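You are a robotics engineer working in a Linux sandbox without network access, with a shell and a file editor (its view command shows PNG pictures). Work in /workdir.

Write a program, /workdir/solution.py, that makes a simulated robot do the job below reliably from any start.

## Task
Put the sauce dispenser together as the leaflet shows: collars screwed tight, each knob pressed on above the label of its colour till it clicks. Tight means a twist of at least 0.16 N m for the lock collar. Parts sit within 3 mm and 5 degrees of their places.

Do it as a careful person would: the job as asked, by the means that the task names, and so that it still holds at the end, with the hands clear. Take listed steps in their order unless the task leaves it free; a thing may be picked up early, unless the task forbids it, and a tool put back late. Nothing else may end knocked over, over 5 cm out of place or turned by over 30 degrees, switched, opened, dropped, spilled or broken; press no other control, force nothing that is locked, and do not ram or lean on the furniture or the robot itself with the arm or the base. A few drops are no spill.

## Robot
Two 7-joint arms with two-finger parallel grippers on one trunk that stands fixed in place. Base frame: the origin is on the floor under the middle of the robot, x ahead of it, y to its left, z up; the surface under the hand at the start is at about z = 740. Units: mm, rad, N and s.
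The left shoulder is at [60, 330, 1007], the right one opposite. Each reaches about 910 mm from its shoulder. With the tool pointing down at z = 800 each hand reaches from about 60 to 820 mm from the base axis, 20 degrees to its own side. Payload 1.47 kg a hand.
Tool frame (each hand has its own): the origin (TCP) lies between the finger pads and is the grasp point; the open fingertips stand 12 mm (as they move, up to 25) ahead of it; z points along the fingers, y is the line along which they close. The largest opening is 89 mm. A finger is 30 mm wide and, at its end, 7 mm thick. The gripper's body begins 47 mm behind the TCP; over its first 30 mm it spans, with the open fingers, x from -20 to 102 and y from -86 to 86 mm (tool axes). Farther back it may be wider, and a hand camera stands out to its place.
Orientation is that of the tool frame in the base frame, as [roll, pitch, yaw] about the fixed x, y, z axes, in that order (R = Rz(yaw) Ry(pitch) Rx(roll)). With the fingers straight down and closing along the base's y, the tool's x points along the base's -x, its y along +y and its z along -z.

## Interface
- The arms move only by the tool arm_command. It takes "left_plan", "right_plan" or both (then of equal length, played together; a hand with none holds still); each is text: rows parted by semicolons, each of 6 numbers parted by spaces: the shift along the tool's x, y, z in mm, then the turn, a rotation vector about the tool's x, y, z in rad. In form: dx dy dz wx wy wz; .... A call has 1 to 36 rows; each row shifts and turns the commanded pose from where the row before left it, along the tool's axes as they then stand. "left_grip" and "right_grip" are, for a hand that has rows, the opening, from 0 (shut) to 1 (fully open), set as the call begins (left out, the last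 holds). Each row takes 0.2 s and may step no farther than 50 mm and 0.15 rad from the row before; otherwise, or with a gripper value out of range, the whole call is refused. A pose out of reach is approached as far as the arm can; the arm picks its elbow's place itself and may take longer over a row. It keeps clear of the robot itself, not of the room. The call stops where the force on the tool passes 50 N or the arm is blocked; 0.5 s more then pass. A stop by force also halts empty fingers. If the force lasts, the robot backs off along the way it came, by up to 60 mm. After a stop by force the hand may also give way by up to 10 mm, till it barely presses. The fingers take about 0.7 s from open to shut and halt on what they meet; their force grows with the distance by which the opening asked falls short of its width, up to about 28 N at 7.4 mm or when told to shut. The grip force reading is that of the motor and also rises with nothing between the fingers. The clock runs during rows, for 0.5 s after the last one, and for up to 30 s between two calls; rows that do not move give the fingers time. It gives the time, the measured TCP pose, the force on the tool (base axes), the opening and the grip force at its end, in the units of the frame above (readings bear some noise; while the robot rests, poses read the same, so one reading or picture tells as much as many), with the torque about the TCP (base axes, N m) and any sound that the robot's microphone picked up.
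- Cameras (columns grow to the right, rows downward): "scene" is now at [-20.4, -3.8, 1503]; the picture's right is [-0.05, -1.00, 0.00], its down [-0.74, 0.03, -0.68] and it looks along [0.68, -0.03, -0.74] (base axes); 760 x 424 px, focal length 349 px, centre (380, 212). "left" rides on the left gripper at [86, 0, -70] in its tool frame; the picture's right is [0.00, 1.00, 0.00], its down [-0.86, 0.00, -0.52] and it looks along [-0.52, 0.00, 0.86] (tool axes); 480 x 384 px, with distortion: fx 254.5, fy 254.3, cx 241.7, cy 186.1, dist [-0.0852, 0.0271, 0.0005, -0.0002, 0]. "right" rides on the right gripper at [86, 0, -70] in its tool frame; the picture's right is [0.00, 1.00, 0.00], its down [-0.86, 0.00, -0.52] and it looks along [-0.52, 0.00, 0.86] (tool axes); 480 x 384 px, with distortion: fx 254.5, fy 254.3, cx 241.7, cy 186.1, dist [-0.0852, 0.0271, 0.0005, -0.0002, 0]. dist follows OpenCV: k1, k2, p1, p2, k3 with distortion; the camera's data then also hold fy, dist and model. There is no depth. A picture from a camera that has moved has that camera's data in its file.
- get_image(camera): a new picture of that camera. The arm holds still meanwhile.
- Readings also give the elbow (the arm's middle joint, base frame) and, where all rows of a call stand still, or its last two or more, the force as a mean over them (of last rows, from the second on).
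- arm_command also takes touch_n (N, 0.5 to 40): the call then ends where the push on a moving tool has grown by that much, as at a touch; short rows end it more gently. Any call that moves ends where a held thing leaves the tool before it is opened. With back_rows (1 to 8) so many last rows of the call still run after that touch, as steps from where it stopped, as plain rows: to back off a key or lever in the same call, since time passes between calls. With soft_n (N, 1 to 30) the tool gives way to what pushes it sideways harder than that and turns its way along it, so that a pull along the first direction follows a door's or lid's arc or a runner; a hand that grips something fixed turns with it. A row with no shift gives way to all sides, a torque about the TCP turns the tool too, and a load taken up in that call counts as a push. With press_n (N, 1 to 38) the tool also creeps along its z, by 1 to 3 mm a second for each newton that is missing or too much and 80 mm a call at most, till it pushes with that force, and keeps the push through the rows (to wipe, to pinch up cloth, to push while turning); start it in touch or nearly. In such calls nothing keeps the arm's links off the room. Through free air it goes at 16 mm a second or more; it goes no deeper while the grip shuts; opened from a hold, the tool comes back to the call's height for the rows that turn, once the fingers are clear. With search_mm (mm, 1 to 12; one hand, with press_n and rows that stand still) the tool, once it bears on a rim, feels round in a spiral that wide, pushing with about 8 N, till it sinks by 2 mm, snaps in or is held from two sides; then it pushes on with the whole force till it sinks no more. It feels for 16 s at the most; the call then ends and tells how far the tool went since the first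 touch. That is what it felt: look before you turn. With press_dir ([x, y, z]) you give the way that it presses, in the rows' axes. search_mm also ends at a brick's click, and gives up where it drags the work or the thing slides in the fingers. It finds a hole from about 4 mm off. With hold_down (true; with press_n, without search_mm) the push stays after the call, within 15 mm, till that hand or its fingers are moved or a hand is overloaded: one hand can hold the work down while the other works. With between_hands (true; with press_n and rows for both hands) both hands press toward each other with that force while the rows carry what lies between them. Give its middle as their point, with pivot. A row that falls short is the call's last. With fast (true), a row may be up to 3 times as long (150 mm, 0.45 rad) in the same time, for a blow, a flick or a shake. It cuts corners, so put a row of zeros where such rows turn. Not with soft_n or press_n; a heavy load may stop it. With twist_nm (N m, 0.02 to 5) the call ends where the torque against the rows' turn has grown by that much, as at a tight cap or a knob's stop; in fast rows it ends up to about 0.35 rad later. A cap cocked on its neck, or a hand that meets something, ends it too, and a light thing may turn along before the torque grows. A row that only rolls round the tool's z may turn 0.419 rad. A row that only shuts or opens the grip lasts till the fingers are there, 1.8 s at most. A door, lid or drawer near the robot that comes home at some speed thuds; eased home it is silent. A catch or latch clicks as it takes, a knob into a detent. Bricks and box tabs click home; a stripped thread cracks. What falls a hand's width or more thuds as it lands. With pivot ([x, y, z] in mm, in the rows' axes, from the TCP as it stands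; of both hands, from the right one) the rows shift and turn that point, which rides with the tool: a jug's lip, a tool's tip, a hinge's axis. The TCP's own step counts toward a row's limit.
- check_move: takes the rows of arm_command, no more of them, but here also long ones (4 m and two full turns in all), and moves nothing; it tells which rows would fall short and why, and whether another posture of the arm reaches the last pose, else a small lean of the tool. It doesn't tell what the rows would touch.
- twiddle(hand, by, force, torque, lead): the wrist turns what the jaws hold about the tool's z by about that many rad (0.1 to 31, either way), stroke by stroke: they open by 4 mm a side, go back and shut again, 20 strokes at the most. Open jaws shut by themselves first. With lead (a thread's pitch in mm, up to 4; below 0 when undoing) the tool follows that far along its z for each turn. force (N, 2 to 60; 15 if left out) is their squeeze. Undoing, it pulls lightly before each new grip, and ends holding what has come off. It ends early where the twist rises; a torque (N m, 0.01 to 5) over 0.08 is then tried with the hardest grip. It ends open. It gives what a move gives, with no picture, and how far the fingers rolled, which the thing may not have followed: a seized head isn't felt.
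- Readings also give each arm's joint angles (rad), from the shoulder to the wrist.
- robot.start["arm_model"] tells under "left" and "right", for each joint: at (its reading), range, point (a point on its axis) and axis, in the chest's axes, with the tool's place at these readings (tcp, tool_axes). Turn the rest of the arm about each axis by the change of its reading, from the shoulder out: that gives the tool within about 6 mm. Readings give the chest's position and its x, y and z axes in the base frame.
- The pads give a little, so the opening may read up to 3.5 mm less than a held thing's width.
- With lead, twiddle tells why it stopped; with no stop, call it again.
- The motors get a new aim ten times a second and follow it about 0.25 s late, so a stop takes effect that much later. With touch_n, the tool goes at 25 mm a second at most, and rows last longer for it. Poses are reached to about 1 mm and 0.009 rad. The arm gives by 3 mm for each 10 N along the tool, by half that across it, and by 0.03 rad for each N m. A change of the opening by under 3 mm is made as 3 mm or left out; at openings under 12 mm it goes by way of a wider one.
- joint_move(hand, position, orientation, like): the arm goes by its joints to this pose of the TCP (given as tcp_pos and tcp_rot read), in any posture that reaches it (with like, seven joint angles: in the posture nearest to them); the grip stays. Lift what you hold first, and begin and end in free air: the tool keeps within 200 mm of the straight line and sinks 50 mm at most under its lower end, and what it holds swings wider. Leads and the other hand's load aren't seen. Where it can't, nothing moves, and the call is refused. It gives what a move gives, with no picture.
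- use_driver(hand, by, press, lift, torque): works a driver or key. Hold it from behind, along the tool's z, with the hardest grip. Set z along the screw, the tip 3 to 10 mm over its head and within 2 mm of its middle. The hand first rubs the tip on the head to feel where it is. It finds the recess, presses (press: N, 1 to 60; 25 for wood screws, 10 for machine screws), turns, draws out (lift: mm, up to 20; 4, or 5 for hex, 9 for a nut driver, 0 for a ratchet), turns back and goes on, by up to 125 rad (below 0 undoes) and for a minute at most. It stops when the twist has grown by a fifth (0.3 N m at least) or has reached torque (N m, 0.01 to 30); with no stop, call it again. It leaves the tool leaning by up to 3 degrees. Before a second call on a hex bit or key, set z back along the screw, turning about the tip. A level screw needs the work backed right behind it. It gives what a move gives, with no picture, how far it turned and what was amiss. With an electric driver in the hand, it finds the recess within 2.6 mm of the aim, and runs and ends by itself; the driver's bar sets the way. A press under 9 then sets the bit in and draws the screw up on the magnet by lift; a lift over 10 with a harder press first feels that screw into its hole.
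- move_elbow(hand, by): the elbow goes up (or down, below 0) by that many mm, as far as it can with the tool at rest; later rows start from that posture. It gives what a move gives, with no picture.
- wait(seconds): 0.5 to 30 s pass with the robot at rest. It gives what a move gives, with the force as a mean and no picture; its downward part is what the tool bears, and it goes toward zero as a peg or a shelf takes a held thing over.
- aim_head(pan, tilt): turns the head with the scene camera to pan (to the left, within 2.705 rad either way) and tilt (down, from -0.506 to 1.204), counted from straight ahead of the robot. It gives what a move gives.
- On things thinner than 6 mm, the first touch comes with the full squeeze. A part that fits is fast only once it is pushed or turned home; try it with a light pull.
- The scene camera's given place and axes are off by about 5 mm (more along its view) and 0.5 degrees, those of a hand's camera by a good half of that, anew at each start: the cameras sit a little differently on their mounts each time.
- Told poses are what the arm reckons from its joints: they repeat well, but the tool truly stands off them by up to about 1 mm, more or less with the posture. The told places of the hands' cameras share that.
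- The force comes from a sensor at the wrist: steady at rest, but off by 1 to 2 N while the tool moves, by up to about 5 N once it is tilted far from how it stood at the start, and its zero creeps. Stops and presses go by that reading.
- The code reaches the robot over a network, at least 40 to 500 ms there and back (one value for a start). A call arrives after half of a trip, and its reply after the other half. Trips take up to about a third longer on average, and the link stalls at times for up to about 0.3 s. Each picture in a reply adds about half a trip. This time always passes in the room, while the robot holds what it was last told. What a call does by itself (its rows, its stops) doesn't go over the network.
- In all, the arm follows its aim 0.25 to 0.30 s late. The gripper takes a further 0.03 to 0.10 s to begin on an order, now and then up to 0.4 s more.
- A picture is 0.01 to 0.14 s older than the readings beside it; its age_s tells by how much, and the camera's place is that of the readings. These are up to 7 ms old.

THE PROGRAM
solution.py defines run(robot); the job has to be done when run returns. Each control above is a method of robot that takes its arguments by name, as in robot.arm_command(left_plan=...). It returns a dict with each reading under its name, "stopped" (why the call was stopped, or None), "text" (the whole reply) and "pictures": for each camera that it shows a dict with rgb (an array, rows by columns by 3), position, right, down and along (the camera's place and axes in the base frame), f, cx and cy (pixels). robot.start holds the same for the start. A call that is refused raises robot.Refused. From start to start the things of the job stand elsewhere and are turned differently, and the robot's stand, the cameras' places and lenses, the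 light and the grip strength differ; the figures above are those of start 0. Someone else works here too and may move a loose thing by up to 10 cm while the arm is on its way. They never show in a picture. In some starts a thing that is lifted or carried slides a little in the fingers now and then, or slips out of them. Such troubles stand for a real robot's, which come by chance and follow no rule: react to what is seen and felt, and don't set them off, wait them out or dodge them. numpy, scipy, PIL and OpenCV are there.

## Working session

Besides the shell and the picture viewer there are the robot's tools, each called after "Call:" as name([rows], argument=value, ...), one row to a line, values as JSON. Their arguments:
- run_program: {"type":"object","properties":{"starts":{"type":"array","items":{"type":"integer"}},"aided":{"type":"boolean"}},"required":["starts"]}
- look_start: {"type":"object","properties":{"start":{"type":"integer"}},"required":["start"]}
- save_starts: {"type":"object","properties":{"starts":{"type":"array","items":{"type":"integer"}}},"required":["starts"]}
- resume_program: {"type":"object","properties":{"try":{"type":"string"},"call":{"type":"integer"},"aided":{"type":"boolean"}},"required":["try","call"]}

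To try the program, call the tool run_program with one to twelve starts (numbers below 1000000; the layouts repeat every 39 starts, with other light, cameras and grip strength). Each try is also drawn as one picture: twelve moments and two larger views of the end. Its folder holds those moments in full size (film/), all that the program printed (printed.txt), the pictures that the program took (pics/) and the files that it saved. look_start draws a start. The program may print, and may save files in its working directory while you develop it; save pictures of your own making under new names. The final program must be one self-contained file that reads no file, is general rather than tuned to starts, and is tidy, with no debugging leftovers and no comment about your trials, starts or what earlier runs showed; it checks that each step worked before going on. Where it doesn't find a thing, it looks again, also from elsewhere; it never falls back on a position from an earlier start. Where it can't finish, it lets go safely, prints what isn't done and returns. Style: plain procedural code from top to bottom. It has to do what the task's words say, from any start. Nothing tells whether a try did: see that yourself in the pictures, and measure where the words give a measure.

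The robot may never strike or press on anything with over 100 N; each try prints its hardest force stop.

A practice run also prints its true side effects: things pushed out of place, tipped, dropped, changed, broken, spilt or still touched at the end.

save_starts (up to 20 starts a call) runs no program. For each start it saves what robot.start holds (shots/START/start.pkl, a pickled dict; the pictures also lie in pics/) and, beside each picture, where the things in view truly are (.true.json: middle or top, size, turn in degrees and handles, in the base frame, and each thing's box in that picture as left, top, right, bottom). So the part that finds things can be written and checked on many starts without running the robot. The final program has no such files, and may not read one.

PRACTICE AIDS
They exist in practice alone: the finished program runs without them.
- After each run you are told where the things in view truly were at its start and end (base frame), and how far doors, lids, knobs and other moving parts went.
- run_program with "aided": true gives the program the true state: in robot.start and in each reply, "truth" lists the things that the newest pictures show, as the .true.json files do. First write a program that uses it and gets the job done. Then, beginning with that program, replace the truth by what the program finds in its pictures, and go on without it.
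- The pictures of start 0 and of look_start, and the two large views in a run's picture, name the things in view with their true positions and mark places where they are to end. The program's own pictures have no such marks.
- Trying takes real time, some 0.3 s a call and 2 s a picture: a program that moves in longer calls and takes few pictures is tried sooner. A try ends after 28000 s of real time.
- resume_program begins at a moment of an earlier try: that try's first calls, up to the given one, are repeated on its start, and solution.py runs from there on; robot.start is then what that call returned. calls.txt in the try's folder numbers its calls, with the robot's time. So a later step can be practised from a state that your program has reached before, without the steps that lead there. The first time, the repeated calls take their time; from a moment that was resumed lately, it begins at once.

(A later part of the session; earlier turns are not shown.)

```bash
cd /workdir; cat src/d_see.py src/e_find.py
```

```text
# ---------------------------------------------------------------- measuring in pictures

def project(view, points):
    """Pixels of points given in the base frame."""
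    local = place(view["to_camera"], points)
    depth = np.maximum(local[..., 2], 1.0)
    x, y = np.clip(local[..., 0] / depth, -3, 3), np.clip(local[..., 1] / depth, -3, 3)
    k1, k2, p1, p2, k3 = view["dist"]
    r2 = x * x + y * y
    gain = 1 + r2 * (k1 + r2 * (k2 + r2 * k3))
    u = x * gain + 2 * p1 * x * y + p2 * (r2 + 2 * x * x)
    v = y * gain + p1 * (r2 + 2 * y * y) + 2 * p2 * x * y
    return np.stack([view["f"] * u + view["cx"], view["fy"] * v + view["cy"]], -1)


def sample(image, pixels, method=cv2.INTER_LINEAR):
    grid = pixels.astype(np.float32).reshape(len(pixels), -1, 2)
    values = cv2.remap(image, grid[..., 0], grid[..., 1], method, borderMode=cv2.BORDER_CONSTANT)
    return values.reshape(pixels.shape[:-1] + image.shape[2:])


def blurred(values, sigma):
    return cv2.GaussianBlur(values.astype(np.float32), (0, 0), sigma)


def make_view(picture, tool, width, mount):
    """A picture with its camera's place, and a mask of where the gripper does not hide the scene."""
    camera = tool @ mount
    view = {key: picture[key] for key in ("f", "fy", "cx", "cy", "dist", "rgb")}
    view.update(smooth=blurred(picture["rgb"], 0.6), tool=tool, width=width,
                eye=camera[:3, 3], to_camera=np.linalg.inv(camera))
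    clear = np.zeros(picture["rgb"].shape[:2], np.uint8)
    clear[3:-18, 3:-3] = 1
    for box in hand_boxes(width)[:8]:
        pixels = project(view, place(tool, box_points(box, 15)))
        cv2.fillConvexPoly(clear, cv2.convexHull(np.round(pixels).astype(np.int32)), 0)
    view["clear"] = cv2.erode(clear, None)
    return view


def shows(view, points):
    return sample(view["clear"], project(view, points), cv2.INTER_NEAREST) > 0


def outline(shape, pose, view, others=()):
    """The visible edges of a model: points and tangents in the base frame."""
    edges = shape["edges"]
    eye = place(np.linalg.inv(pose), view["eye"])
    across = np.cross(edges[:, 3:6], eye - edges[:, :3])
    reach = np.linalg.norm(across, axis=1, keepdims=True) + 1e-6
    sine = np.minimum(edges[:, 6:] / reach, 0.99)
    towards = np.cross(across, edges[:, 3:6]) / reach
    middle = edges[:, :3] + towards * edges[:, 6:] * sine
    offset = across / reach * edges[:, 6:] * np.sqrt(1 - sine ** 2)
    rods = edges[:, 6] > 0
    points = np.vstack([middle + offset, (middle - offset)[rods]])
    tangents = np.vstack([edges[:, 3:6], edges[rods, 3:6]])
    rays = unit(eye - points)
    keep = np.linalg.norm(np.cross(tangents, rays), axis=1) > 0.15
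    along = points[:, None] + rays[:, None] * (np.arange(1, 26) ** 1.5)[:, None]
    keep &= distance_to(shape["solids"], along).min(1) > -0.3
    for other_solids, other_pose in list(others) + ([view["load"]] if "load" in view else []):
        keep &= distance_to(other_solids, place(np.linalg.inv(other_pose) @ pose, along)).min(1) > -0.3
    points, tangents = place(pose, points[keep]), tangents[keep] @ pose[:3, :3].T
    if len(points):
        keep = shows(view, points)
        points, tangents = points[keep], tangents[keep]
    return points, tangents


def edge_matches(shape, pose, pivot, view, span, others=()):
    """For each outline point: how its pixel moves with steps of a pivot frame, and the picture's edges across it.

    The edges come as offsets in pixels and strengths from 0 to 1.
    """
    points, tangents = outline(shape, pose, view, others)
    if len(points) == 0:
        return np.zeros((0, 6)), np.zeros((0, 5)), np.zeros((0, 5))
    pixels = project(view, points)
    along = unit(project(view, points + 0.05 * tangents) - pixels)
    normal = along[:, ::-1] * (1, -1)
    slopes = np.stack([((project(view, points + 0.05 * axis) - pixels) * normal).sum(1) / 0.05
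                       for axis in np.eye(3)], 1)
    jacobian = np.hstack([slopes @ pivot[:3, :3], np.cross(points - pivot[:3, 3], slopes) @ pivot[:3, :3]])
    offsets = np.arange(-span - 1.5, span + 1.6, 0.5)
    across = pixels[:, None] + normal[:, None] * offsets[:, None]
    before, here, after = (sample(view["smooth"], across + along[:, None] * d, cv2.INTER_CUBIC) for d in (-1, 0, 1))
    mean = (before + here + after) / 3
    rise = np.linalg.norm(mean[:, 2:] - mean[:, :-2], axis=2)
    drift = np.linalg.norm(after - before, axis=2)[:, 2:-2] / 2
    low, mid, high = rise[:, :-2], rise[:, 1:-1], rise[:, 2:]
    peak = (mid > low) & (mid >= high) & (sample(view["clear"], across[:, 2:-2], cv2.INTER_NEAREST) > 0)
    strength = peak * mid ** 2 / (mid ** 2 + 6 * drift ** 2 + 7.0 ** 2)
    place_of = offsets[2:-2] + 0.25 * (high - low) / np.maximum(2 * mid - low - high, 1e-6) * peak
    best = np.argsort(-strength, 1)[:, :5]
    return jacobian, np.take_along_axis(place_of, best, 1), np.take_along_axis(strength, best, 1)


def agreement(matches, steps, blur):
    """For each pose step, the summed strength of the edges that the outline then lies on."""
    jacobian, offsets, strengths = matches
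    misses = offsets - (steps @ jacobian.T)[..., None]
    return (strengths * np.exp(-0.5 * (misses / blur) ** 2)).max(-1).sum(-1)


def fit(shape, start, views, spread, span=6, others=(), pivot=None):
    """Refine a pose, which may be off by about `spread` in each of the six steps along the pivot's (or its own) axes.

    Returns the pose and the share of its visible outline that lies on edges of the pictures.
    """
    spread = np.maximum(np.array(spread, float), 1e-5)
    random = np.random.default_rng(0)
    first = pivot = start if pivot is None else pivot
    inner = np.linalg.inv(pivot) @ start
    for search in (True, False, False):
        found = [edge_matches(shape, pivot @ inner, pivot, view, span if search else 3, others) for view in views]
        matches = jacobian, offsets, strengths = [np.vstack(part) for part in zip(*found)]
        if len(jacobian) < 12:
            return start, 0.0
        step = np.zeros(6)
        if search:
            few = [part[::1 + len(jacobian) // 300] for part in matches]
            scatter = spread
            for blur in (span / 4 + 0.5, span / 6 + 0.6, span / 10 + 0.7, 0.9):
                steps = np.vstack([step, step + scatter * random.standard_normal((250, 6))])
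                merit = agreement(few, steps, blur) / len(few[0]) - 0.006 * ((steps / spread) ** 2).sum(1)
                elite = steps[np.argsort(-merit)[:12]]
                step, scatter = elite[0], np.sqrt(((elite - elite[0]) ** 2).mean(0))
        so_far = step_between(first, pivot)
        for blur in (1.0, 0.9, 0.8, 0.7, 0.6, 0.6):
            misses = offsets - (jacobian @ step)[:, None]
            weights = strengths * np.exp(-0.5 * (misses / blur) ** 2)
            weights /= weights.sum(1, keepdims=True) + 0.3
            normal = (jacobian.T * weights.sum(1)) @ jacobian + np.diag(spread ** -2)
            pull = jacobian.T @ (weights * misses).sum(1) - (so_far + step) / spread ** 2
            step = step + np.linalg.solve(normal, pull)
        pivot = pivot @ motion(step)
    return pivot @ inner, float(agreement(matches, step, 0.8)) / len(jacobian)


# ---------------------------------------------------------------- finding things in many pictures

NOMINAL_MOUNT = motion([86, 0, -70, 0, -0.5435, 0]) @ frame((0, 0, 0), np.pi / 2)
CELL = 2.0
AREA = (330, 900, -620, 620)
BODY_AREA = (400, 860, -300, 300)
# The heights at which a part is sought by its edges and by the look of its body: when it stands, and when it lies.
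LEVELS = {"lid": ([12], None), "barrel": ([111], None), "ball": (None, 8), "spring": ([39], None),
          "plunger": ([11, 95], None), "collar": ([17], None), "knob": (None, 17)}
LYING_LEVELS = {"barrel": ([18, 37], None), "spring": (None, 12), "plunger": ([10], 13),
                "collar": (None, 22), "knob": (None, 17)}


def calibrate(views):
    """The camera's true place on the gripper, from where the fingers show in its views."""
    width = views[0]["width"]
    views = [make_view(view, np.eye(4), width, NOMINAL_MOUNT) for view in views]
    for view in views:
        view["clear"][:] = 1
    pose, quality = fit(finger_model(width), np.eye(4), views, [3, 3, 3, 0.004, 0.004, 0.004], span=20)
    return np.linalg.inv(pose) @ NOMINAL_MOUNT, quality


def grid(area, z):
    x, y = np.meshgrid(np.arange(area[0], area[1], CELL), np.arange(area[2], area[3], CELL), indexing="ij")
    return np.stack([x, y, np.full_like(x, z)], -1)


def view_weight(view, points):
    """How well a view shows points: best from straight above, not at all where they are hidden."""
    return cv2.erode(shows(view, points).astype(np.uint8), None) * unit(view["eye"] - points)[..., 2] ** 4


def level_mean(views, images, points):
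    """The mean of one image for each view, laid on the points of a level."""
    weights = [view_weight(view, points) for view in views]
    total = sum(weight * sample(image, project(view, points)) for view, image, weight in zip(views, images, weights))
    return (total / (sum(weights) + 0.15)).astype(np.float32)


def level_edges(views, points):
    """The mean edge direction, as a doubled angle, of the views laid on the points of a level."""
    edges, cover = 0j, 0.2
    for view in views:
        flat, weight = sample(view["smooth"], project(view, points)), view_weight(view, points)
        slope = cv2.Sobel(flat, -1, 0, 1, scale=0.125) + 1j * cv2.Sobel(flat, -1, 1, 0, scale=0.125)
        doubled = (slope ** 2).sum(-1)
        edges, cover = edges + weight * doubled / (np.abs(doubled) + 8.0 ** 2), cover + weight
    return edges / cover


def template(shape, pose, z):
    """The model's edges near one level as seen from above, as a filter for that level's edges."""
    edges = shape["edges"]
    points, tangents = place(pose, edges[:, :3]), edges[:, 3:6] @ pose[:3, :3].T
    keep = (np.abs(points[:, 2] - z) < 6.5) & (np.abs(tangents[:, 2]) < 0.5)
    normal = 1j * (tangents[keep, 0] + 1j * tangents[keep, 1])
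    spots = points[keep, 0] + 1j * points[keep, 1]
    spots = np.r_[spots + normal * edges[keep, 6], spots - normal * edges[keep, 6]] / CELL
    size = int(np.abs(spots).max()) + 2
    kernel = np.zeros((2 * size + 1, 2 * size + 1), complex)
    cells = np.round(spots.real).astype(int) + size, np.round(spots.imag).astype(int) + size
    np.add.at(kernel, cells, np.tile(normal ** 2, 2) / len(spots))
    return kernel


def peaks(responses, area, poses, count):
    """The strongest local maxima of response maps, one map for each of some poses at the origin."""
    best, which = np.max(responses, 0), np.argmax(responses, 0)
    cells = np.argwhere((best == cv2.dilate(best, np.ones((9, 9), np.uint8))) & (best > 0.05))
    cells = cells[np.argsort(-best[tuple(cells.T)])[:count]]
    return [(frame((area[0] + CELL * i, area[2] + CELL * j, 0)) @ poses[which[i, j]], float(best[i, j]))
            for i, j in cells]


def edge_responses(shape, views, area, poses, levels):
    """How well a model matches the edges on some levels: one map for each of some poses at the origin."""
    responses = np.zeros((len(poses),) + grid(area, 0).shape[:2], np.float32)
    for z in levels:
        edges = level_edges(views, grid(area, z))
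        real, imag = blurred(edges.real, 0.6), blurred(edges.imag, 0.6)
        for response, pose in zip(responses, poses):
            kernel = template(shape, pose, z)
            response += cv2.filter2D(real, -1, kernel.real, borderType=cv2.BORDER_CONSTANT)
            response += cv2.filter2D(imag, -1, kernel.imag, borderType=cv2.BORDER_CONSTANT)
    return responses


def patch_responses(kind, views, area, poses, level, colour=None):
    """How much more a level looks like a part's body inside it than round it: one map for each of some poses."""
    cue = {"knob": lambda view: tint(view, colour), "ball": mottling, "spring": stripes}.get(kind, darkness)
    mean, responses = level_mean(views, [cue(view) for view in views], grid(area, level)), []
    for pose in poses:
        gap = distance_to(hull_of(kind)[:1], place(np.linalg.inv(pose), grid((-60, 61, -60, 61), level)))
        inside, around = gap < -1.5, (gap > 3) & (gap < 10)
        responses.append(cv2.filter2D(mean, -1, inside / inside.sum() - around / around.sum()))
    return np.array(responses)


def mottling(view):
    """How much fine detail other than straight edges there is about each pixel, as on a mirror ball."""
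    light = blurred(np.log(view["rgb"].mean(-1) + 30), 0.8)
    xx, yy, xy = (cv2.Sobel(light, -1, *order) for order in ((2, 0), (0, 2), (1, 1)))
    detail = blurred(np.abs(np.abs(xx + yy) / 2 - np.hypot((xx - yy) / 2, xy)), 1.2)
    return np.log(np.maximum(detail / np.median(detail), 1)) / 4


def stripes(view):
    """How much fine detail of any kind there is about each pixel, as on a spring's coils."""
    detail = blurred(np.abs(cv2.Laplacian(blurred(np.log(view["rgb"].mean(-1) + 30), 0.8), -1)), 1.5)
    return np.log(np.maximum(detail / np.median(detail), 1)) / 4


def darkness(view):
    light = np.log(view["smooth"].max(-1) + 10)
    return np.median(light) - light


def tint(view, colour):
    """How red or how yellow each pixel is, from 0 to about 0.7."""
    red, green, blue = np.moveaxis(view["smooth"], -1, 0)
    lead = red - green - np.abs(green - blue) if colour == "red" else green - blue - 0.7 * np.abs(red - green)
    return np.maximum(lead / (red + 25), 0)


def best_views(views, point, count=4):
    """The few views that see a point best."""
    cross = point + np.array([[0, 0, 0], [12, 0, 0], [-12, 0, 0], [0, 12, 0], [0, -12, 0]])
    merit = [shows(view, cross).mean() / np.sum((view["eye"] - point) ** 2) for view in views]
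    return [views[i] for i in np.argsort(merit)[::-1][:count] if merit[i] > 0]


def find_flat(shape, views, area, foot, level):
    """The best match of a big level outline that may be turned any way: its pose and quality."""
    poses = [frame((0, 0, foot), yaw) for yaw in np.arange(0, np.pi, 0.035)]
    found = [fit(shape, pose, views, [2, 2, 0.5, 0, 0, 0.02], span=4)
             for pose, _ in peaks(edge_responses(shape, views, area, poses, [foot + level]), area, poses, 2)]
    return max(found, key=lambda match: match[1], default=(None, 0.0))


def spout_way(pose, views):
    """A lid's pose, or that pose turned half round, whichever shows the spout."""
    ways = [pose, pose @ frame((0, 0, 0), np.pi)]
    return max(ways, key=lambda way: fit(MODELS["spout"], way, views, [0.5, 0.5, 0.5, 0, 0, 0], span=3)[1])


def coloured_patches(image):
    """Where a white-balanced image is strongly coloured, with highlights filled in. The trays are a bluish grey."""
    plain = np.ptp(image, axis=-1) < np.where(image.argmax(-1) == 0, 0.2, 0.3) * image.max(-1)
    plain = cv2.morphologyEx(plain.astype(np.uint8), cv2.MORPH_OPEN, np.ones((7, 7)))
    _, labels, stats, _ = cv2.connectedComponentsWithStats(plain)
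    return ((labels == 0) | (stats[labels, cv2.CC_STAT_AREA] < 3000)).astype(np.float32)


def find_clutter(views):
    """For each cell of the table, how far off the nearest big coloured thing is: a tub or basket, not a part."""
    white = np.median([view["smooth"][::8, ::8] for view in views], axis=(0, 1, 2))
    coloured = [coloured_patches(view["smooth"] / white) for view in views]
    disc = cv2.getStructuringElement(cv2.MORPH_ELLIPSE, (27, 27))
    taken = 0
    for z, least in ((10, 1), (40, 2), (80, 2), (120, 2)):
        points = grid(AREA, TABLE + z)
        seen = [shows(view, points) for view in views]
        votes = sum(ok * sample(image, project(view, points)) for view, image, ok in zip(views, coloured, seen))
        solid = ((sum(seen) >= least) & (votes > 0.8 * sum(seen))).astype(np.uint8)
        taken = taken | cv2.morphologyEx(cv2.morphologyEx(solid, cv2.MORPH_CLOSE, None), cv2.MORPH_OPEN, disc)
    return CELL * cv2.distanceTransform(1 - taken, cv2.DIST_L2, 5)


def clutter_gap(points):
    cells = (points[..., 1::-1] - (AREA[2], AREA[0])) / CELL
    return sample(JOB["clutter"], np.clip(cells, 0, np.array(JOB["clutter"].shape[::-1]) - 1))


def read_labels(views, body):
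    """The body's pose with its labels on its -y side, the x of each colour's well, and how plain that was."""
    tints = {colour: [tint(view, colour) for view in views] for colour in ("red", "yellow")}
    readings = []
    for turn in (0, np.pi):
        pose = body @ frame((0, 0, 0), turn)
        for red_x in (-60, 60):
            wells, seen = {"red": red_x, "yellow": -red_x}, []
            for colour, x in wells.items():
                points = place(pose, box_points((x - 36, x + 36, -69, -69, 32, 58), 4))
                facing = [unit(view["eye"] - points) @ -pose[:3, 1] for view in views]
                weights = [shows(view, points) * np.maximum(f - 0.1, 0) for view, f in zip(views, facing)]
                total = sum(weight @ sample(image, project(view, points))
                            for view, image, weight in zip(views, tints[colour], weights))
                seen.append(total / (np.sum(weights) + 5))
            readings.append((sum(seen), pose, wells))
    readings.sort(key=lambda reading: -reading[0])
    return readings[0][1], readings[0][2], readings[0][0] - readings[1][0]


def holder_pose(hand, kind):
    inward, ahead = HOLDERS[kind][:2]
    return JOB["things"][hand, "tray"] @ frame((SIDE[hand] * inward, ahead, 0))


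def station():
    """The frame midway between the trays, with x toward the leaflet behind them."""
    return frame(np.mean([JOB["things"][hand, "tray"][:3, 3] for hand in SIDE], 0))


def hull_of(kind):
    return HULLS.get(kind, MODELS[kind]["solids"])


def middle_of(kind, pose):
    return place(pose, (0, 0, PARTS[kind]["height"] / 2))


def floor_under(point):
    """The height of what a part would rest on at a point: the table, a tray or the dispenser."""
    def over(key, size):
        return (np.abs(place(np.linalg.inv(JOB["things"][key]), point)[:2]) < size).all()

    if over(("", "body"), (120, 70)):
        return TABLE + (92 if all((hand, "lid") in JOB["done"] for hand in SIDE) else 88)
    return TABLE + TRAY_FLOOR * any(over((hand, "tray"), (107, 137)) for hand in SIDE)


def is_free(point, own):
    """Whether a part could rest here, with all other things where they are."""
    low = np.array([[point[0], point[1], floor_under(point) + 6]])
    for key, pose in JOB["things"].items():
        solids = MODELS["lid"]["solids"] if key[1] == "lid" else hull_of(key[1])
        if key != own and key[1] != "tray" and distance_to(solids, place(np.linalg.inv(pose), low))[0] < 4:
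            return False
    for hand in SIDE:
        for kind, (_, _, radius, _) in HOLDERS.items():
            if kind != own[1] and np.linalg.norm(point[:2] - holder_pose(hand, kind)[:2, 3]) < radius + 3:
                return False
    return clutter_gap(low)[0] > 3 and place(np.linalg.inv(station()), low)[0, 0] < 160


def resting(kind, lie, floor, yaw=0.0):
    """The pose of a part that rests on a floor with its middle over the origin."""
    tilt, foot = lie
    return frame((0, 0, floor + foot), yaw) @ motion([-PARTS[kind]["height"] / 2 * np.sin(tilt), 0, 0, 0, tilt, 0])


def rough_poses(key, lie, floor, views, area):
    """Where a part may rest on a floor in some way, by the views laid on one level or two, each with a merit."""
    kind, lying = key[1], lie != UPRIGHT
    yaws = np.arange(0, 2 * np.pi, np.pi / 24) if lying else np.arange(0, np.pi, 0.035) if kind == "lid" else [0]
    poses = [resting(kind, lie, floor, yaw) for yaw in yaws]
    edge_levels, patch_level = (LYING_LEVELS if lying else LEVELS)[kind]
    responses = []
    if edge_levels:
        responses.append(edge_responses(MODELS[kind], views, area, poses, np.add(edge_levels, floor)))
    if patch_level:
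        responses.append(patch_responses(kind, views, area, poses, floor + patch_level, JOB["colour"][key[0]]))
    found = peaks(np.prod(np.maximum(responses, 0), 0) ** (1 / len(responses)), area, poses, 60)
    steps = [floor_under(middle_of(kind, pose)) - floor for pose, _ in found]
    return [(raised(pose, step), merit) for (pose, merit), step in zip(found, steps)
            if abs(step) < 5 and merit > (0.2 if patch_level else 0) and is_free(middle_of(kind, pose), key)]


def ball_candidates(hand, found):
    """A tray's corners and rings look mottled too; the ball's own ring is tried after any clear find."""
    lookalikes = [(holder_pose(h, "ball")[:2, 3], HOLDERS["ball"][2] + 3) for h in SIDE]
    lookalikes += [(corner[:2], 5) for h in SIDE
                   for corner in place(JOB["things"][h, "tray"], box_points((-103.5, 103.5, -133, 133, 0, 0)))]
    found = [(pose, merit) for pose, merit in found
             if all(np.linalg.norm(pose[:2, 3] - spot) > radius for spot, radius in lookalikes)]
    return found + [(holder_pose(hand, "ball") @ frame((0, 0, TRAY_FLOOR + 2)), 0.44)]


def fit_resting(kind, pose, views, span, askew=False):
    """Match a part that rests on a floor, or that may also rest askew on something."""
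    lying = is_lying(pose)
    turn = 0.08 if lying else {"lid": 0.02, "barrel": 0.12}.get(kind, 0)
    tilt = 8 / PARTS[kind]["height"] ** 1.2 if askew else 0
    shape = MODELS["coils" if lying and kind == "spring" else kind]
    return fit(shape, pose, views, [2, 2, 4 if askew else 0.4, tilt, tilt, turn], span, pivot=frame(middle_of(kind, pose)))


def refined(kind, start, merit, views, fallen):
    """The best match near a rough pose, which leaves open which way round the part is, and its merit."""
    middle, lying = middle_of(kind, start), is_lying(start)
    near = best_views(views, middle)
    if kind == "ball" or not near:
        return start, merit + 0.13 if near else 0.0
    turns = (0, np.pi) if lying else np.arange(4) * np.pi / 8 if kind == "barrel" else [0]
    pose, quality = max((fit_resting(kind, frame(middle, turn) @ frame(-middle) @ start, near, 4) for turn in turns),
                        key=lambda match: match[1])
    if fallen and quality > 0.2:
        askew = fit_resting(kind, pose, near, 6, askew=True)
        pose, quality = askew if askew[1] > quality + 0.08 else (pose, quality)
    if lying and kind in ("spring", "plunger"):
        # Their outlines are faint when they lie, so the look of their bodies counts too.
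        quality = np.sqrt(quality * merit)
    return spout_way(pose, near) if kind == "lid" else pose, quality


def around(point, reach):
    return point[0] - reach, point[0] + reach, point[1] - reach, point[1] + reach


def candidates(key, views, area, fallen=False):
    """The likely poses of a loose part, best first. Places where it was sought before come later."""
    hand, kind = key
    floors, found = [TABLE + 2, floor_under(JOB["things"]["", "body"][:3, 3])], []
    for floor in floors if fallen else floors[:1]:
        for lie in (UPRIGHT, ON_SIDE[kind]) if fallen and kind in ON_SIDE else [UPRIGHT]:
            rough = rough_poses(key, lie, floor, views, area)[:{"lid": 2, "ball": 60}.get(kind, 7)]
            found += [refined(kind, pose, merit, views, fallen) for pose, merit in rough]
    ranked = []
    for pose, merit in ball_candidates(hand, found) if kind == "ball" else found:
        middle = middle_of(kind, pose)
        misses = sum(np.linalg.norm((middle - spot)[:2]) < 10 for spot in JOB["sought"][key])
        if merit > 0.33 and is_free(middle, key):
            ranked.append((merit * 0.6 ** misses, pose))
    return [pose for _, pose in sorted(ranked, key=lambda match: -match[0])]


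def right_way_up(kind, pose, view, views):
    """A standing part's pose, or that pose turned over if a close view shows the part's underside."""
    if kind not in UPSIDE_DOWN or tilt_of(pose) > 1:
        return pose
    turned = pose @ motion([0, 0, UPSIDE_DOWN[kind][1], np.pi, 0, 0])
    if fit(UNDERSIDES[kind], turned, [view], [1, 1, 0.3, 0, 0, 0], span=3)[1] < 0.4:
        return pose
    middle = middle_of(kind, pose)
    turned = frame(middle * (1, 1, 0)) @ resting(kind, UPSIDE_DOWN[kind], floor_under(middle))
    return refined(kind, turned, 0, views, True)[0]


def knob_colours(views):
    """Which hand's side each knob lies on."""
    where, poses = {}, [frame((0, 0, TABLE + 2))]
    for colour in ("red", "yellow"):
        found = peaks(patch_responses("knob", views, AREA, poses, TABLE + 19, colour), AREA, poses, 8)
        spots = [pose[:3, 3] for pose, merit in found
                 if merit > 0.2 and floor_under(pose[:3, 3]) < TABLE + 10 and is_free(pose[:3, 3], ("", "knob"))]
        where[colour] = spots[0][1] if spots else station()[1, 3]
    return dict(zip(SIDE, sorted(where, key=where.get, reverse=True)))


def find_everything(views):
    """Fill in where the dispenser, the trays and the parts are. Returns whether dispenser and trays were found."""
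    things, both = JOB["things"], views["left"] + views["right"]
    things.clear()
    JOB["clutter"] = find_clutter(both)
    body, quality = find_flat(MODELS["body"], both, BODY_AREA, TABLE, 88)
    if quality < 0.3:
        return False
    things["", "body"] = frame((body[0, 3], body[1, 3], TABLE), yaw_of(body))
    for hand, side in SIDE.items():
        area = AREA[:2] + tuple(sorted((body[1, 3], AREA[3] * side)))
        tray, quality = find_flat(MODELS["tray"], views[hand], area, TABLE, 9)
        if quality < 0.25:
            return False
        things[hand, "tray"] = frame((tray[0, 3], tray[1, 3], TABLE), wrap(yaw_of(tray) + np.pi / 2, np.pi) - np.pi / 2)
    JOB["colour"] = knob_colours(both)
    for kind in ("lid", "barrel", "knob", "collar", "spring", "plunger", "ball"):
        for hand, side in SIDE.items():
            area = AREA[:2] + tuple(sorted((station()[1, 3] - 20 * side, AREA[3] * side)))
            for pose in candidates((hand, kind), views[hand], area)[:1]:
                things[hand, kind] = pose
    return True
```

```bash
cd /workdir; cat src/f_move.py
```

```text
# ---------------------------------------------------------------- moving

POINTING_DOWN = np.diag([1.0, -1.0, -1.0, 1.0])
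MOST_TWIST = 2.85
CLUTTER_TOP = TABLE + 150


def command(name, **arguments):
    JOB["reading"] = getattr(JOB["robot"], name)(**arguments)
    JOB["heard"] += str(JOB["reading"].get("heard") or "")
    return JOB["reading"]


def reading(hand, name):
    return JOB["reading"]["%s_%s" % (hand, name)]


def tool_of(hand):
    pose = frame(reading(hand, "tcp_pos"))
    pose[:3, :3] = Rotation.from_euler("xyz", reading(hand, "tcp_rot")).as_matrix()
    return pose


def tool_pose(position, heading, lean=0.0, roll=0.0):
    """Fingers down, the camera on the side of `heading`; a lean swings the fingers toward that side."""
    pose = frame(position)
    pose[:3, :3] = Rotation.from_euler("ZYX", [heading, -lean, roll]).as_matrix()
    return pose @ POINTING_DOWN


def camera_pose(position, heading, lean):
    """The tool pose that puts the hand's camera at a position."""
    return tool_pose(position, heading, lean) @ frame((-86, 0, 70))


def shoulder(hand):
    return np.array([60.0, 330.0 * SIDE[hand], 1007.0])


def bearing(hand, point):
    return np.arctan2(point[1] - shoulder(hand)[1], point[0] - shoulder(hand)[0])


def pose_numbers(hand, pose):
    """Position, heading, lean and roll; the heading lies within half a turn of the way the arm points."""
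    heading, pitch, roll = Rotation.from_matrix((pose @ POINTING_DOWN)[:3, :3]).as_euler("ZYX")
    ahead = bearing(hand, pose[:3, 3])
    return np.r_[pose[:3, 3], ahead + wrap(heading - ahead), -pitch, roll]


def twist_of(hand, pose):
    return pose_numbers(hand, pose)[3] - bearing(hand, pose[:3, 3])


def spare_reach(hand, pose):
    """How much farther the arm could stretch at a pose; below 0 it is out of reach."""
    to_wrist = place(pose, (0, 0, -247)) - shoulder(hand)
    along = to_wrist @ pose[:3, 2]
    return 640 - np.hypot(along, np.linalg.norm(to_wrist - along * pose[:3, 2]) - 76)


def row_count(hand, start, goal, pace):
    change = pose_numbers(hand, goal) - pose_numbers(hand, start)
    return int(np.ceil(1.35 * max(np.linalg.norm(change[:3]) / pace, np.abs(change[3:]).sum() / 0.14, 0.5)))


def rows_between(hand, start, goal, count):
    """Rows that ease from one pose to another."""
    first, last = pose_numbers(hand, start), pose_numbers(hand, goal)
    speeds = np.minimum(np.minimum(np.arange(count) + 0.6, count - 0.4 - np.arange(count)), max(0.2 * count, 0.6))
    poses = [start] + [tool_pose(n[:3], *n[3:]) for n in first + np.outer(speeds.cumsum() / speeds.sum(), last - first)]
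    return [step_between(a, b) for a, b in zip(poses, poses[1:])]


def plan_text(rows):
    return "; ".join(" ".join("%.4f" % value for value in row) for row in rows)


def play(hand, rows, opening=None, **options):
    """Run rows on one arm, in as many calls as they need. Returns why the arm was stopped, or None."""
    if opening is not None:
        options[hand + "_grip"] = float(np.clip(opening / 88.9, 0, 1))
    for first in range(0, len(rows), 36):
        stopped = command("arm_command", **{hand + "_plan": plan_text(rows[first:first + 36])}, **options)["stopped"]
        check_grip(hand)
        if stopped:
            return stopped
    return None


def check_grip(hand):
    if hand in JOB["held"] and abs(reading(hand, "width") - PARTS[JOB["held"][hand]["kind"]]["width"]) > 4:
        raise Trouble("the %s slipped out of the fingers" % part_leaves(hand)[1])


def held_pose(hand):
    return tool_of(hand) @ JOB["held"][hand]["pose"]


def part_leaves(hand):
    """Note that a hand no longer holds its part, and whether that happened over the part's well."""
    key = JOB["held"][hand]["key"]
    JOB["left_over_well"] = np.linalg.norm((held_pose(hand) - well_pose(key[0]))[:2, 3]) < 20
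    del JOB["held"][hand]
    return key


def rows_through(hand, poses, pace=46, most=99):
    rows = []
    for start, goal in zip([tool_of(hand), *poses], poses):
        rows += rows_between(hand, start, goal, min(row_count(hand, start, goal, pace), most))
    return rows


def move(hand, *poses, pace=46, opening=None):
    """Move through some poses in free air. After a push the arm's aim may be a little off: that is made up for."""
    for goals in (poses, poses[-1:]):
        stopped = play(hand, rows_through(hand, goals, pace), opening)
        miss = step_between(tool_of(hand), poses[-1])
        miss = max(np.linalg.norm(miss[:3]), 150 * np.linalg.norm(miss[3:]))
        if stopped or not 4 < miss < 35:
            break
    if stopped or miss > 10:
        raise Trouble("the arm did not get where it was sent: %s" % (stopped or "out of reach"))


def shift_rows(hand, shift, step):
    """Rows of at most some length that shift the tool by a vector of the base frame."""
    count = int(np.ceil(np.linalg.norm(shift) / step))
    return [np.r_[np.array(shift) @ tool_of(hand)[:3, :3] / count, 0, 0, 0] for _ in range(count)]


def feel_down(hand, quickly, slowly=0.0, force=4):
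    """Lower the tool, the last stretch slowly, and stop at a touch. Returns whether something was touched."""
    rows = shift_rows(hand, (0, 0, -max(quickly, 0)), 4.8) + shift_rows(hand, (0, 0, -slowly), 1.2)
    return bool(play(hand, rows, touch_n=force))


def lift(hand, by, pace=20):
    move(hand, raised(tool_of(hand), by), pace=pace)


def align(hand, goal, point):
    """Go to a pose, and correct till a point that rides with the tool is right over its place."""
    move(hand, goal, pace=12)
    for _ in range(3):
        miss = (place(goal, point) - place(tool_of(hand), point)) * (1, 1, 0)
        if np.linalg.norm(miss) < 0.4:
            break
        play(hand, shift_rows(hand, 0.55 * miss - (0, 0, 0.5), 10))


def grip(hand, opening):
    play(hand, [np.zeros(6)] * 2, opening)
    return reading(hand, "width")


def look(hand):
    picture = JOB["robot"].get_image(camera=hand)["pictures"][hand]
    return make_view(picture, tool_of(hand), reading(hand, "width"), JOB["mount"][hand])


def obstacles(skip=()):
    """Everything on the table as pairs of solids and pose."""
    found = [(hull_of(key[1]), pose) for key, pose in JOB["things"].items() if key not in skip]
    found += [([(radius, 0, height)], holder_pose(hand, kind)) for hand in SIDE
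              for kind, (_, _, radius, height) in HOLDERS.items()]
    leaflet = [(165 + 32 * i, 400, -220, 220, 0, 88 * (i + 1)) for i in range(3)]
    return found + [(leaflet, station())]


def clutter_gaps(points):
    return np.hypot(clutter_gap(points), np.maximum(points[:, 2] - CLUTTER_TOP, 0))


def gap_to(things, points):
    return min((distance_to(solids, place(np.linalg.inv(pose), points)).min() for solids, pose in things), default=1e3)


def clearance(points, things):
    """How near some points come to the things or the clutter."""
    return min(clutter_gaps(points).min(), gap_to(things, points))


def near_to(things, point, reach):
    return [(solids, pose) for solids, pose in things
            if distance_to(solids, place(np.linalg.inv(pose), [(point[0], point[1], pose[2, 3])]))[0] < reach]


def part_points(kind):
    boxes = [s if len(s) == 6 else (-s[0], s[0], -s[0], s[0], s[1], s[2]) for s in hull_of(kind)]
    return np.vstack([box_points(box, 12) for box in boxes])


def load_points(hand, opening):
    """Points all over the gripper and what it holds, in the tool frame."""
    points = [hand_points(opening)]
    if hand in JOB["held"]:
        points.append(place(JOB["held"][hand]["pose"], part_points(JOB["held"][hand]["kind"])))
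    return np.vstack(points)


def within_reach(hand, pose):
    """A pose, leant outward as far as the arm needs to reach it."""
    ahead = bearing(hand, pose[:3, 3])
    for lean in np.arange(0, 0.5, 0.03):
        leant = frame(pose[:3, 3]) @ motion([0, 0, 0, lean * np.sin(ahead), -lean * np.cos(ahead), 0])
        leant = leant @ frame(-pose[:3, 3]) @ pose
        if spare_reach(hand, leant) > 12:
            break
    return leant


def route(hand, goal, opening=None):
    """Poses that lead up, across at the lowest safe height, and down to a goal."""
    start = tool_of(hand)
    widths = {reading(hand, "width"), reading(hand, "width") if opening is None else opening}
    points = np.vstack([load_points(hand, width) for width in widths])
    things = obstacles() + [([(2000, -50, 0)], frame((0, 0, TABLE)))]
    # A lid may droop in the fingers.
    margin = 55 if JOB["held"].get(hand, {}).get("kind") == "lid" else 16

    def crossing(z):
        return [within_reach(hand, at_height(end, z)) if z > end[2, 3] + 1 else end for end in (start, goal)]

    z = min(start[2, 3], goal[2, 3])
    change = pose_numbers(hand, goal) - pose_numbers(hand, start)
    for share in np.linspace(0, 1, 2 + int(np.linalg.norm(change[:2]) / 20 + np.abs(change[3:]).sum() / 0.25)):
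        near = near_to(things, start[:2, 3] + share * change[:2], 260)
        while z < 1120:
            first, last = (pose_numbers(hand, end) for end in crossing(z))
            numbers = first + share * (last - first)
            if clearance(place(at_height(tool_pose(numbers[:3], *numbers[3:]), z), points), near) > margin:
                break
            z += 6
    return crossing(z) + [goal]


def in_reach(hand, poses):
    plan = plan_text(rows_through(hand, poses, most=9))
    return "every row is in reach" in JOB["robot"].check_move(**{hand + "_plan": plan})["text"]


def stops_to(hand, goal, opening=None):
    poses = route(hand, goal, opening)
    return [pose for pose, before in zip(poses, [tool_of(hand)] + poses) if abs(pose - before).max() > 0.02] or [goal]


def travel(hand, goal, opening=None, pace=46):
    """Go to a pose over everything that is in the way, with the other arm out of the way.

    The shoulder can wind itself up toward its stop as it goes; then the arm starts afresh from its parking posture.
    """
    make_way(hand)
    if in_reach(hand, stops_to(hand, goal, opening)):
        move(hand, *stops_to(hand, goal, opening), pace=pace, opening=opening)
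        turn, lean = reading(hand, "joint angles")[:2]
        if hand in JOB["held"] or lean > 0 or abs(turn) < 2.0:
            return
    park(hand)
    if not in_reach(hand, stops_to(hand, goal, opening)):
        raise Trouble("the way is out of reach")
    move(hand, *stops_to(hand, goal, opening), pace=pace, opening=opening)


def make_way(hand):
    if tool_of(OTHER[hand])[1, 3] * SIDE[OTHER[hand]] < 440:
        park(OTHER[hand])


def take_posture(hand, pose, joints):
    """Go to a pose by the joints: in a posture like the given one or, failing that, like the present one."""
    for like in (joints, reading(hand, "joint angles")):
        try:
            return command("joint_move", hand=hand, position=pose[:3, 3].tolist(), like=like,
                           orientation=Rotation.from_matrix(pose[:3, :3]).as_euler("xyz").tolist())
        except JOB["robot"].Refused:
            continue
    return None


def park(hand):
    """Hold a hand high and to the side. If it is empty, the arm also goes back to its usual posture."""
    pose = tool_pose((570, 470 * SIDE[hand], 1060), 0.0)
    stops = stops_to(hand, pose)
    clear_way = in_reach(hand, stops)
    play(hand, rows_through(hand, stops if clear_way else [within_reach(hand, at_height(tool_of(hand), 1020))]))
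    turn, lean, _, _, forearm, wrist, _ = reading(hand, "joint angles")
    usual = clear_way and abs(turn) < 1.5 and lean > 0 and abs(forearm) < 1.5 and wrist > 0
    if not usual and hand not in JOB["held"] and tool_of(hand)[2, 3] > 990:
        take_posture(hand, pose, [0.2, 0.3, -0.5, 1.5, 0.2, 1.4, -0.3])
```

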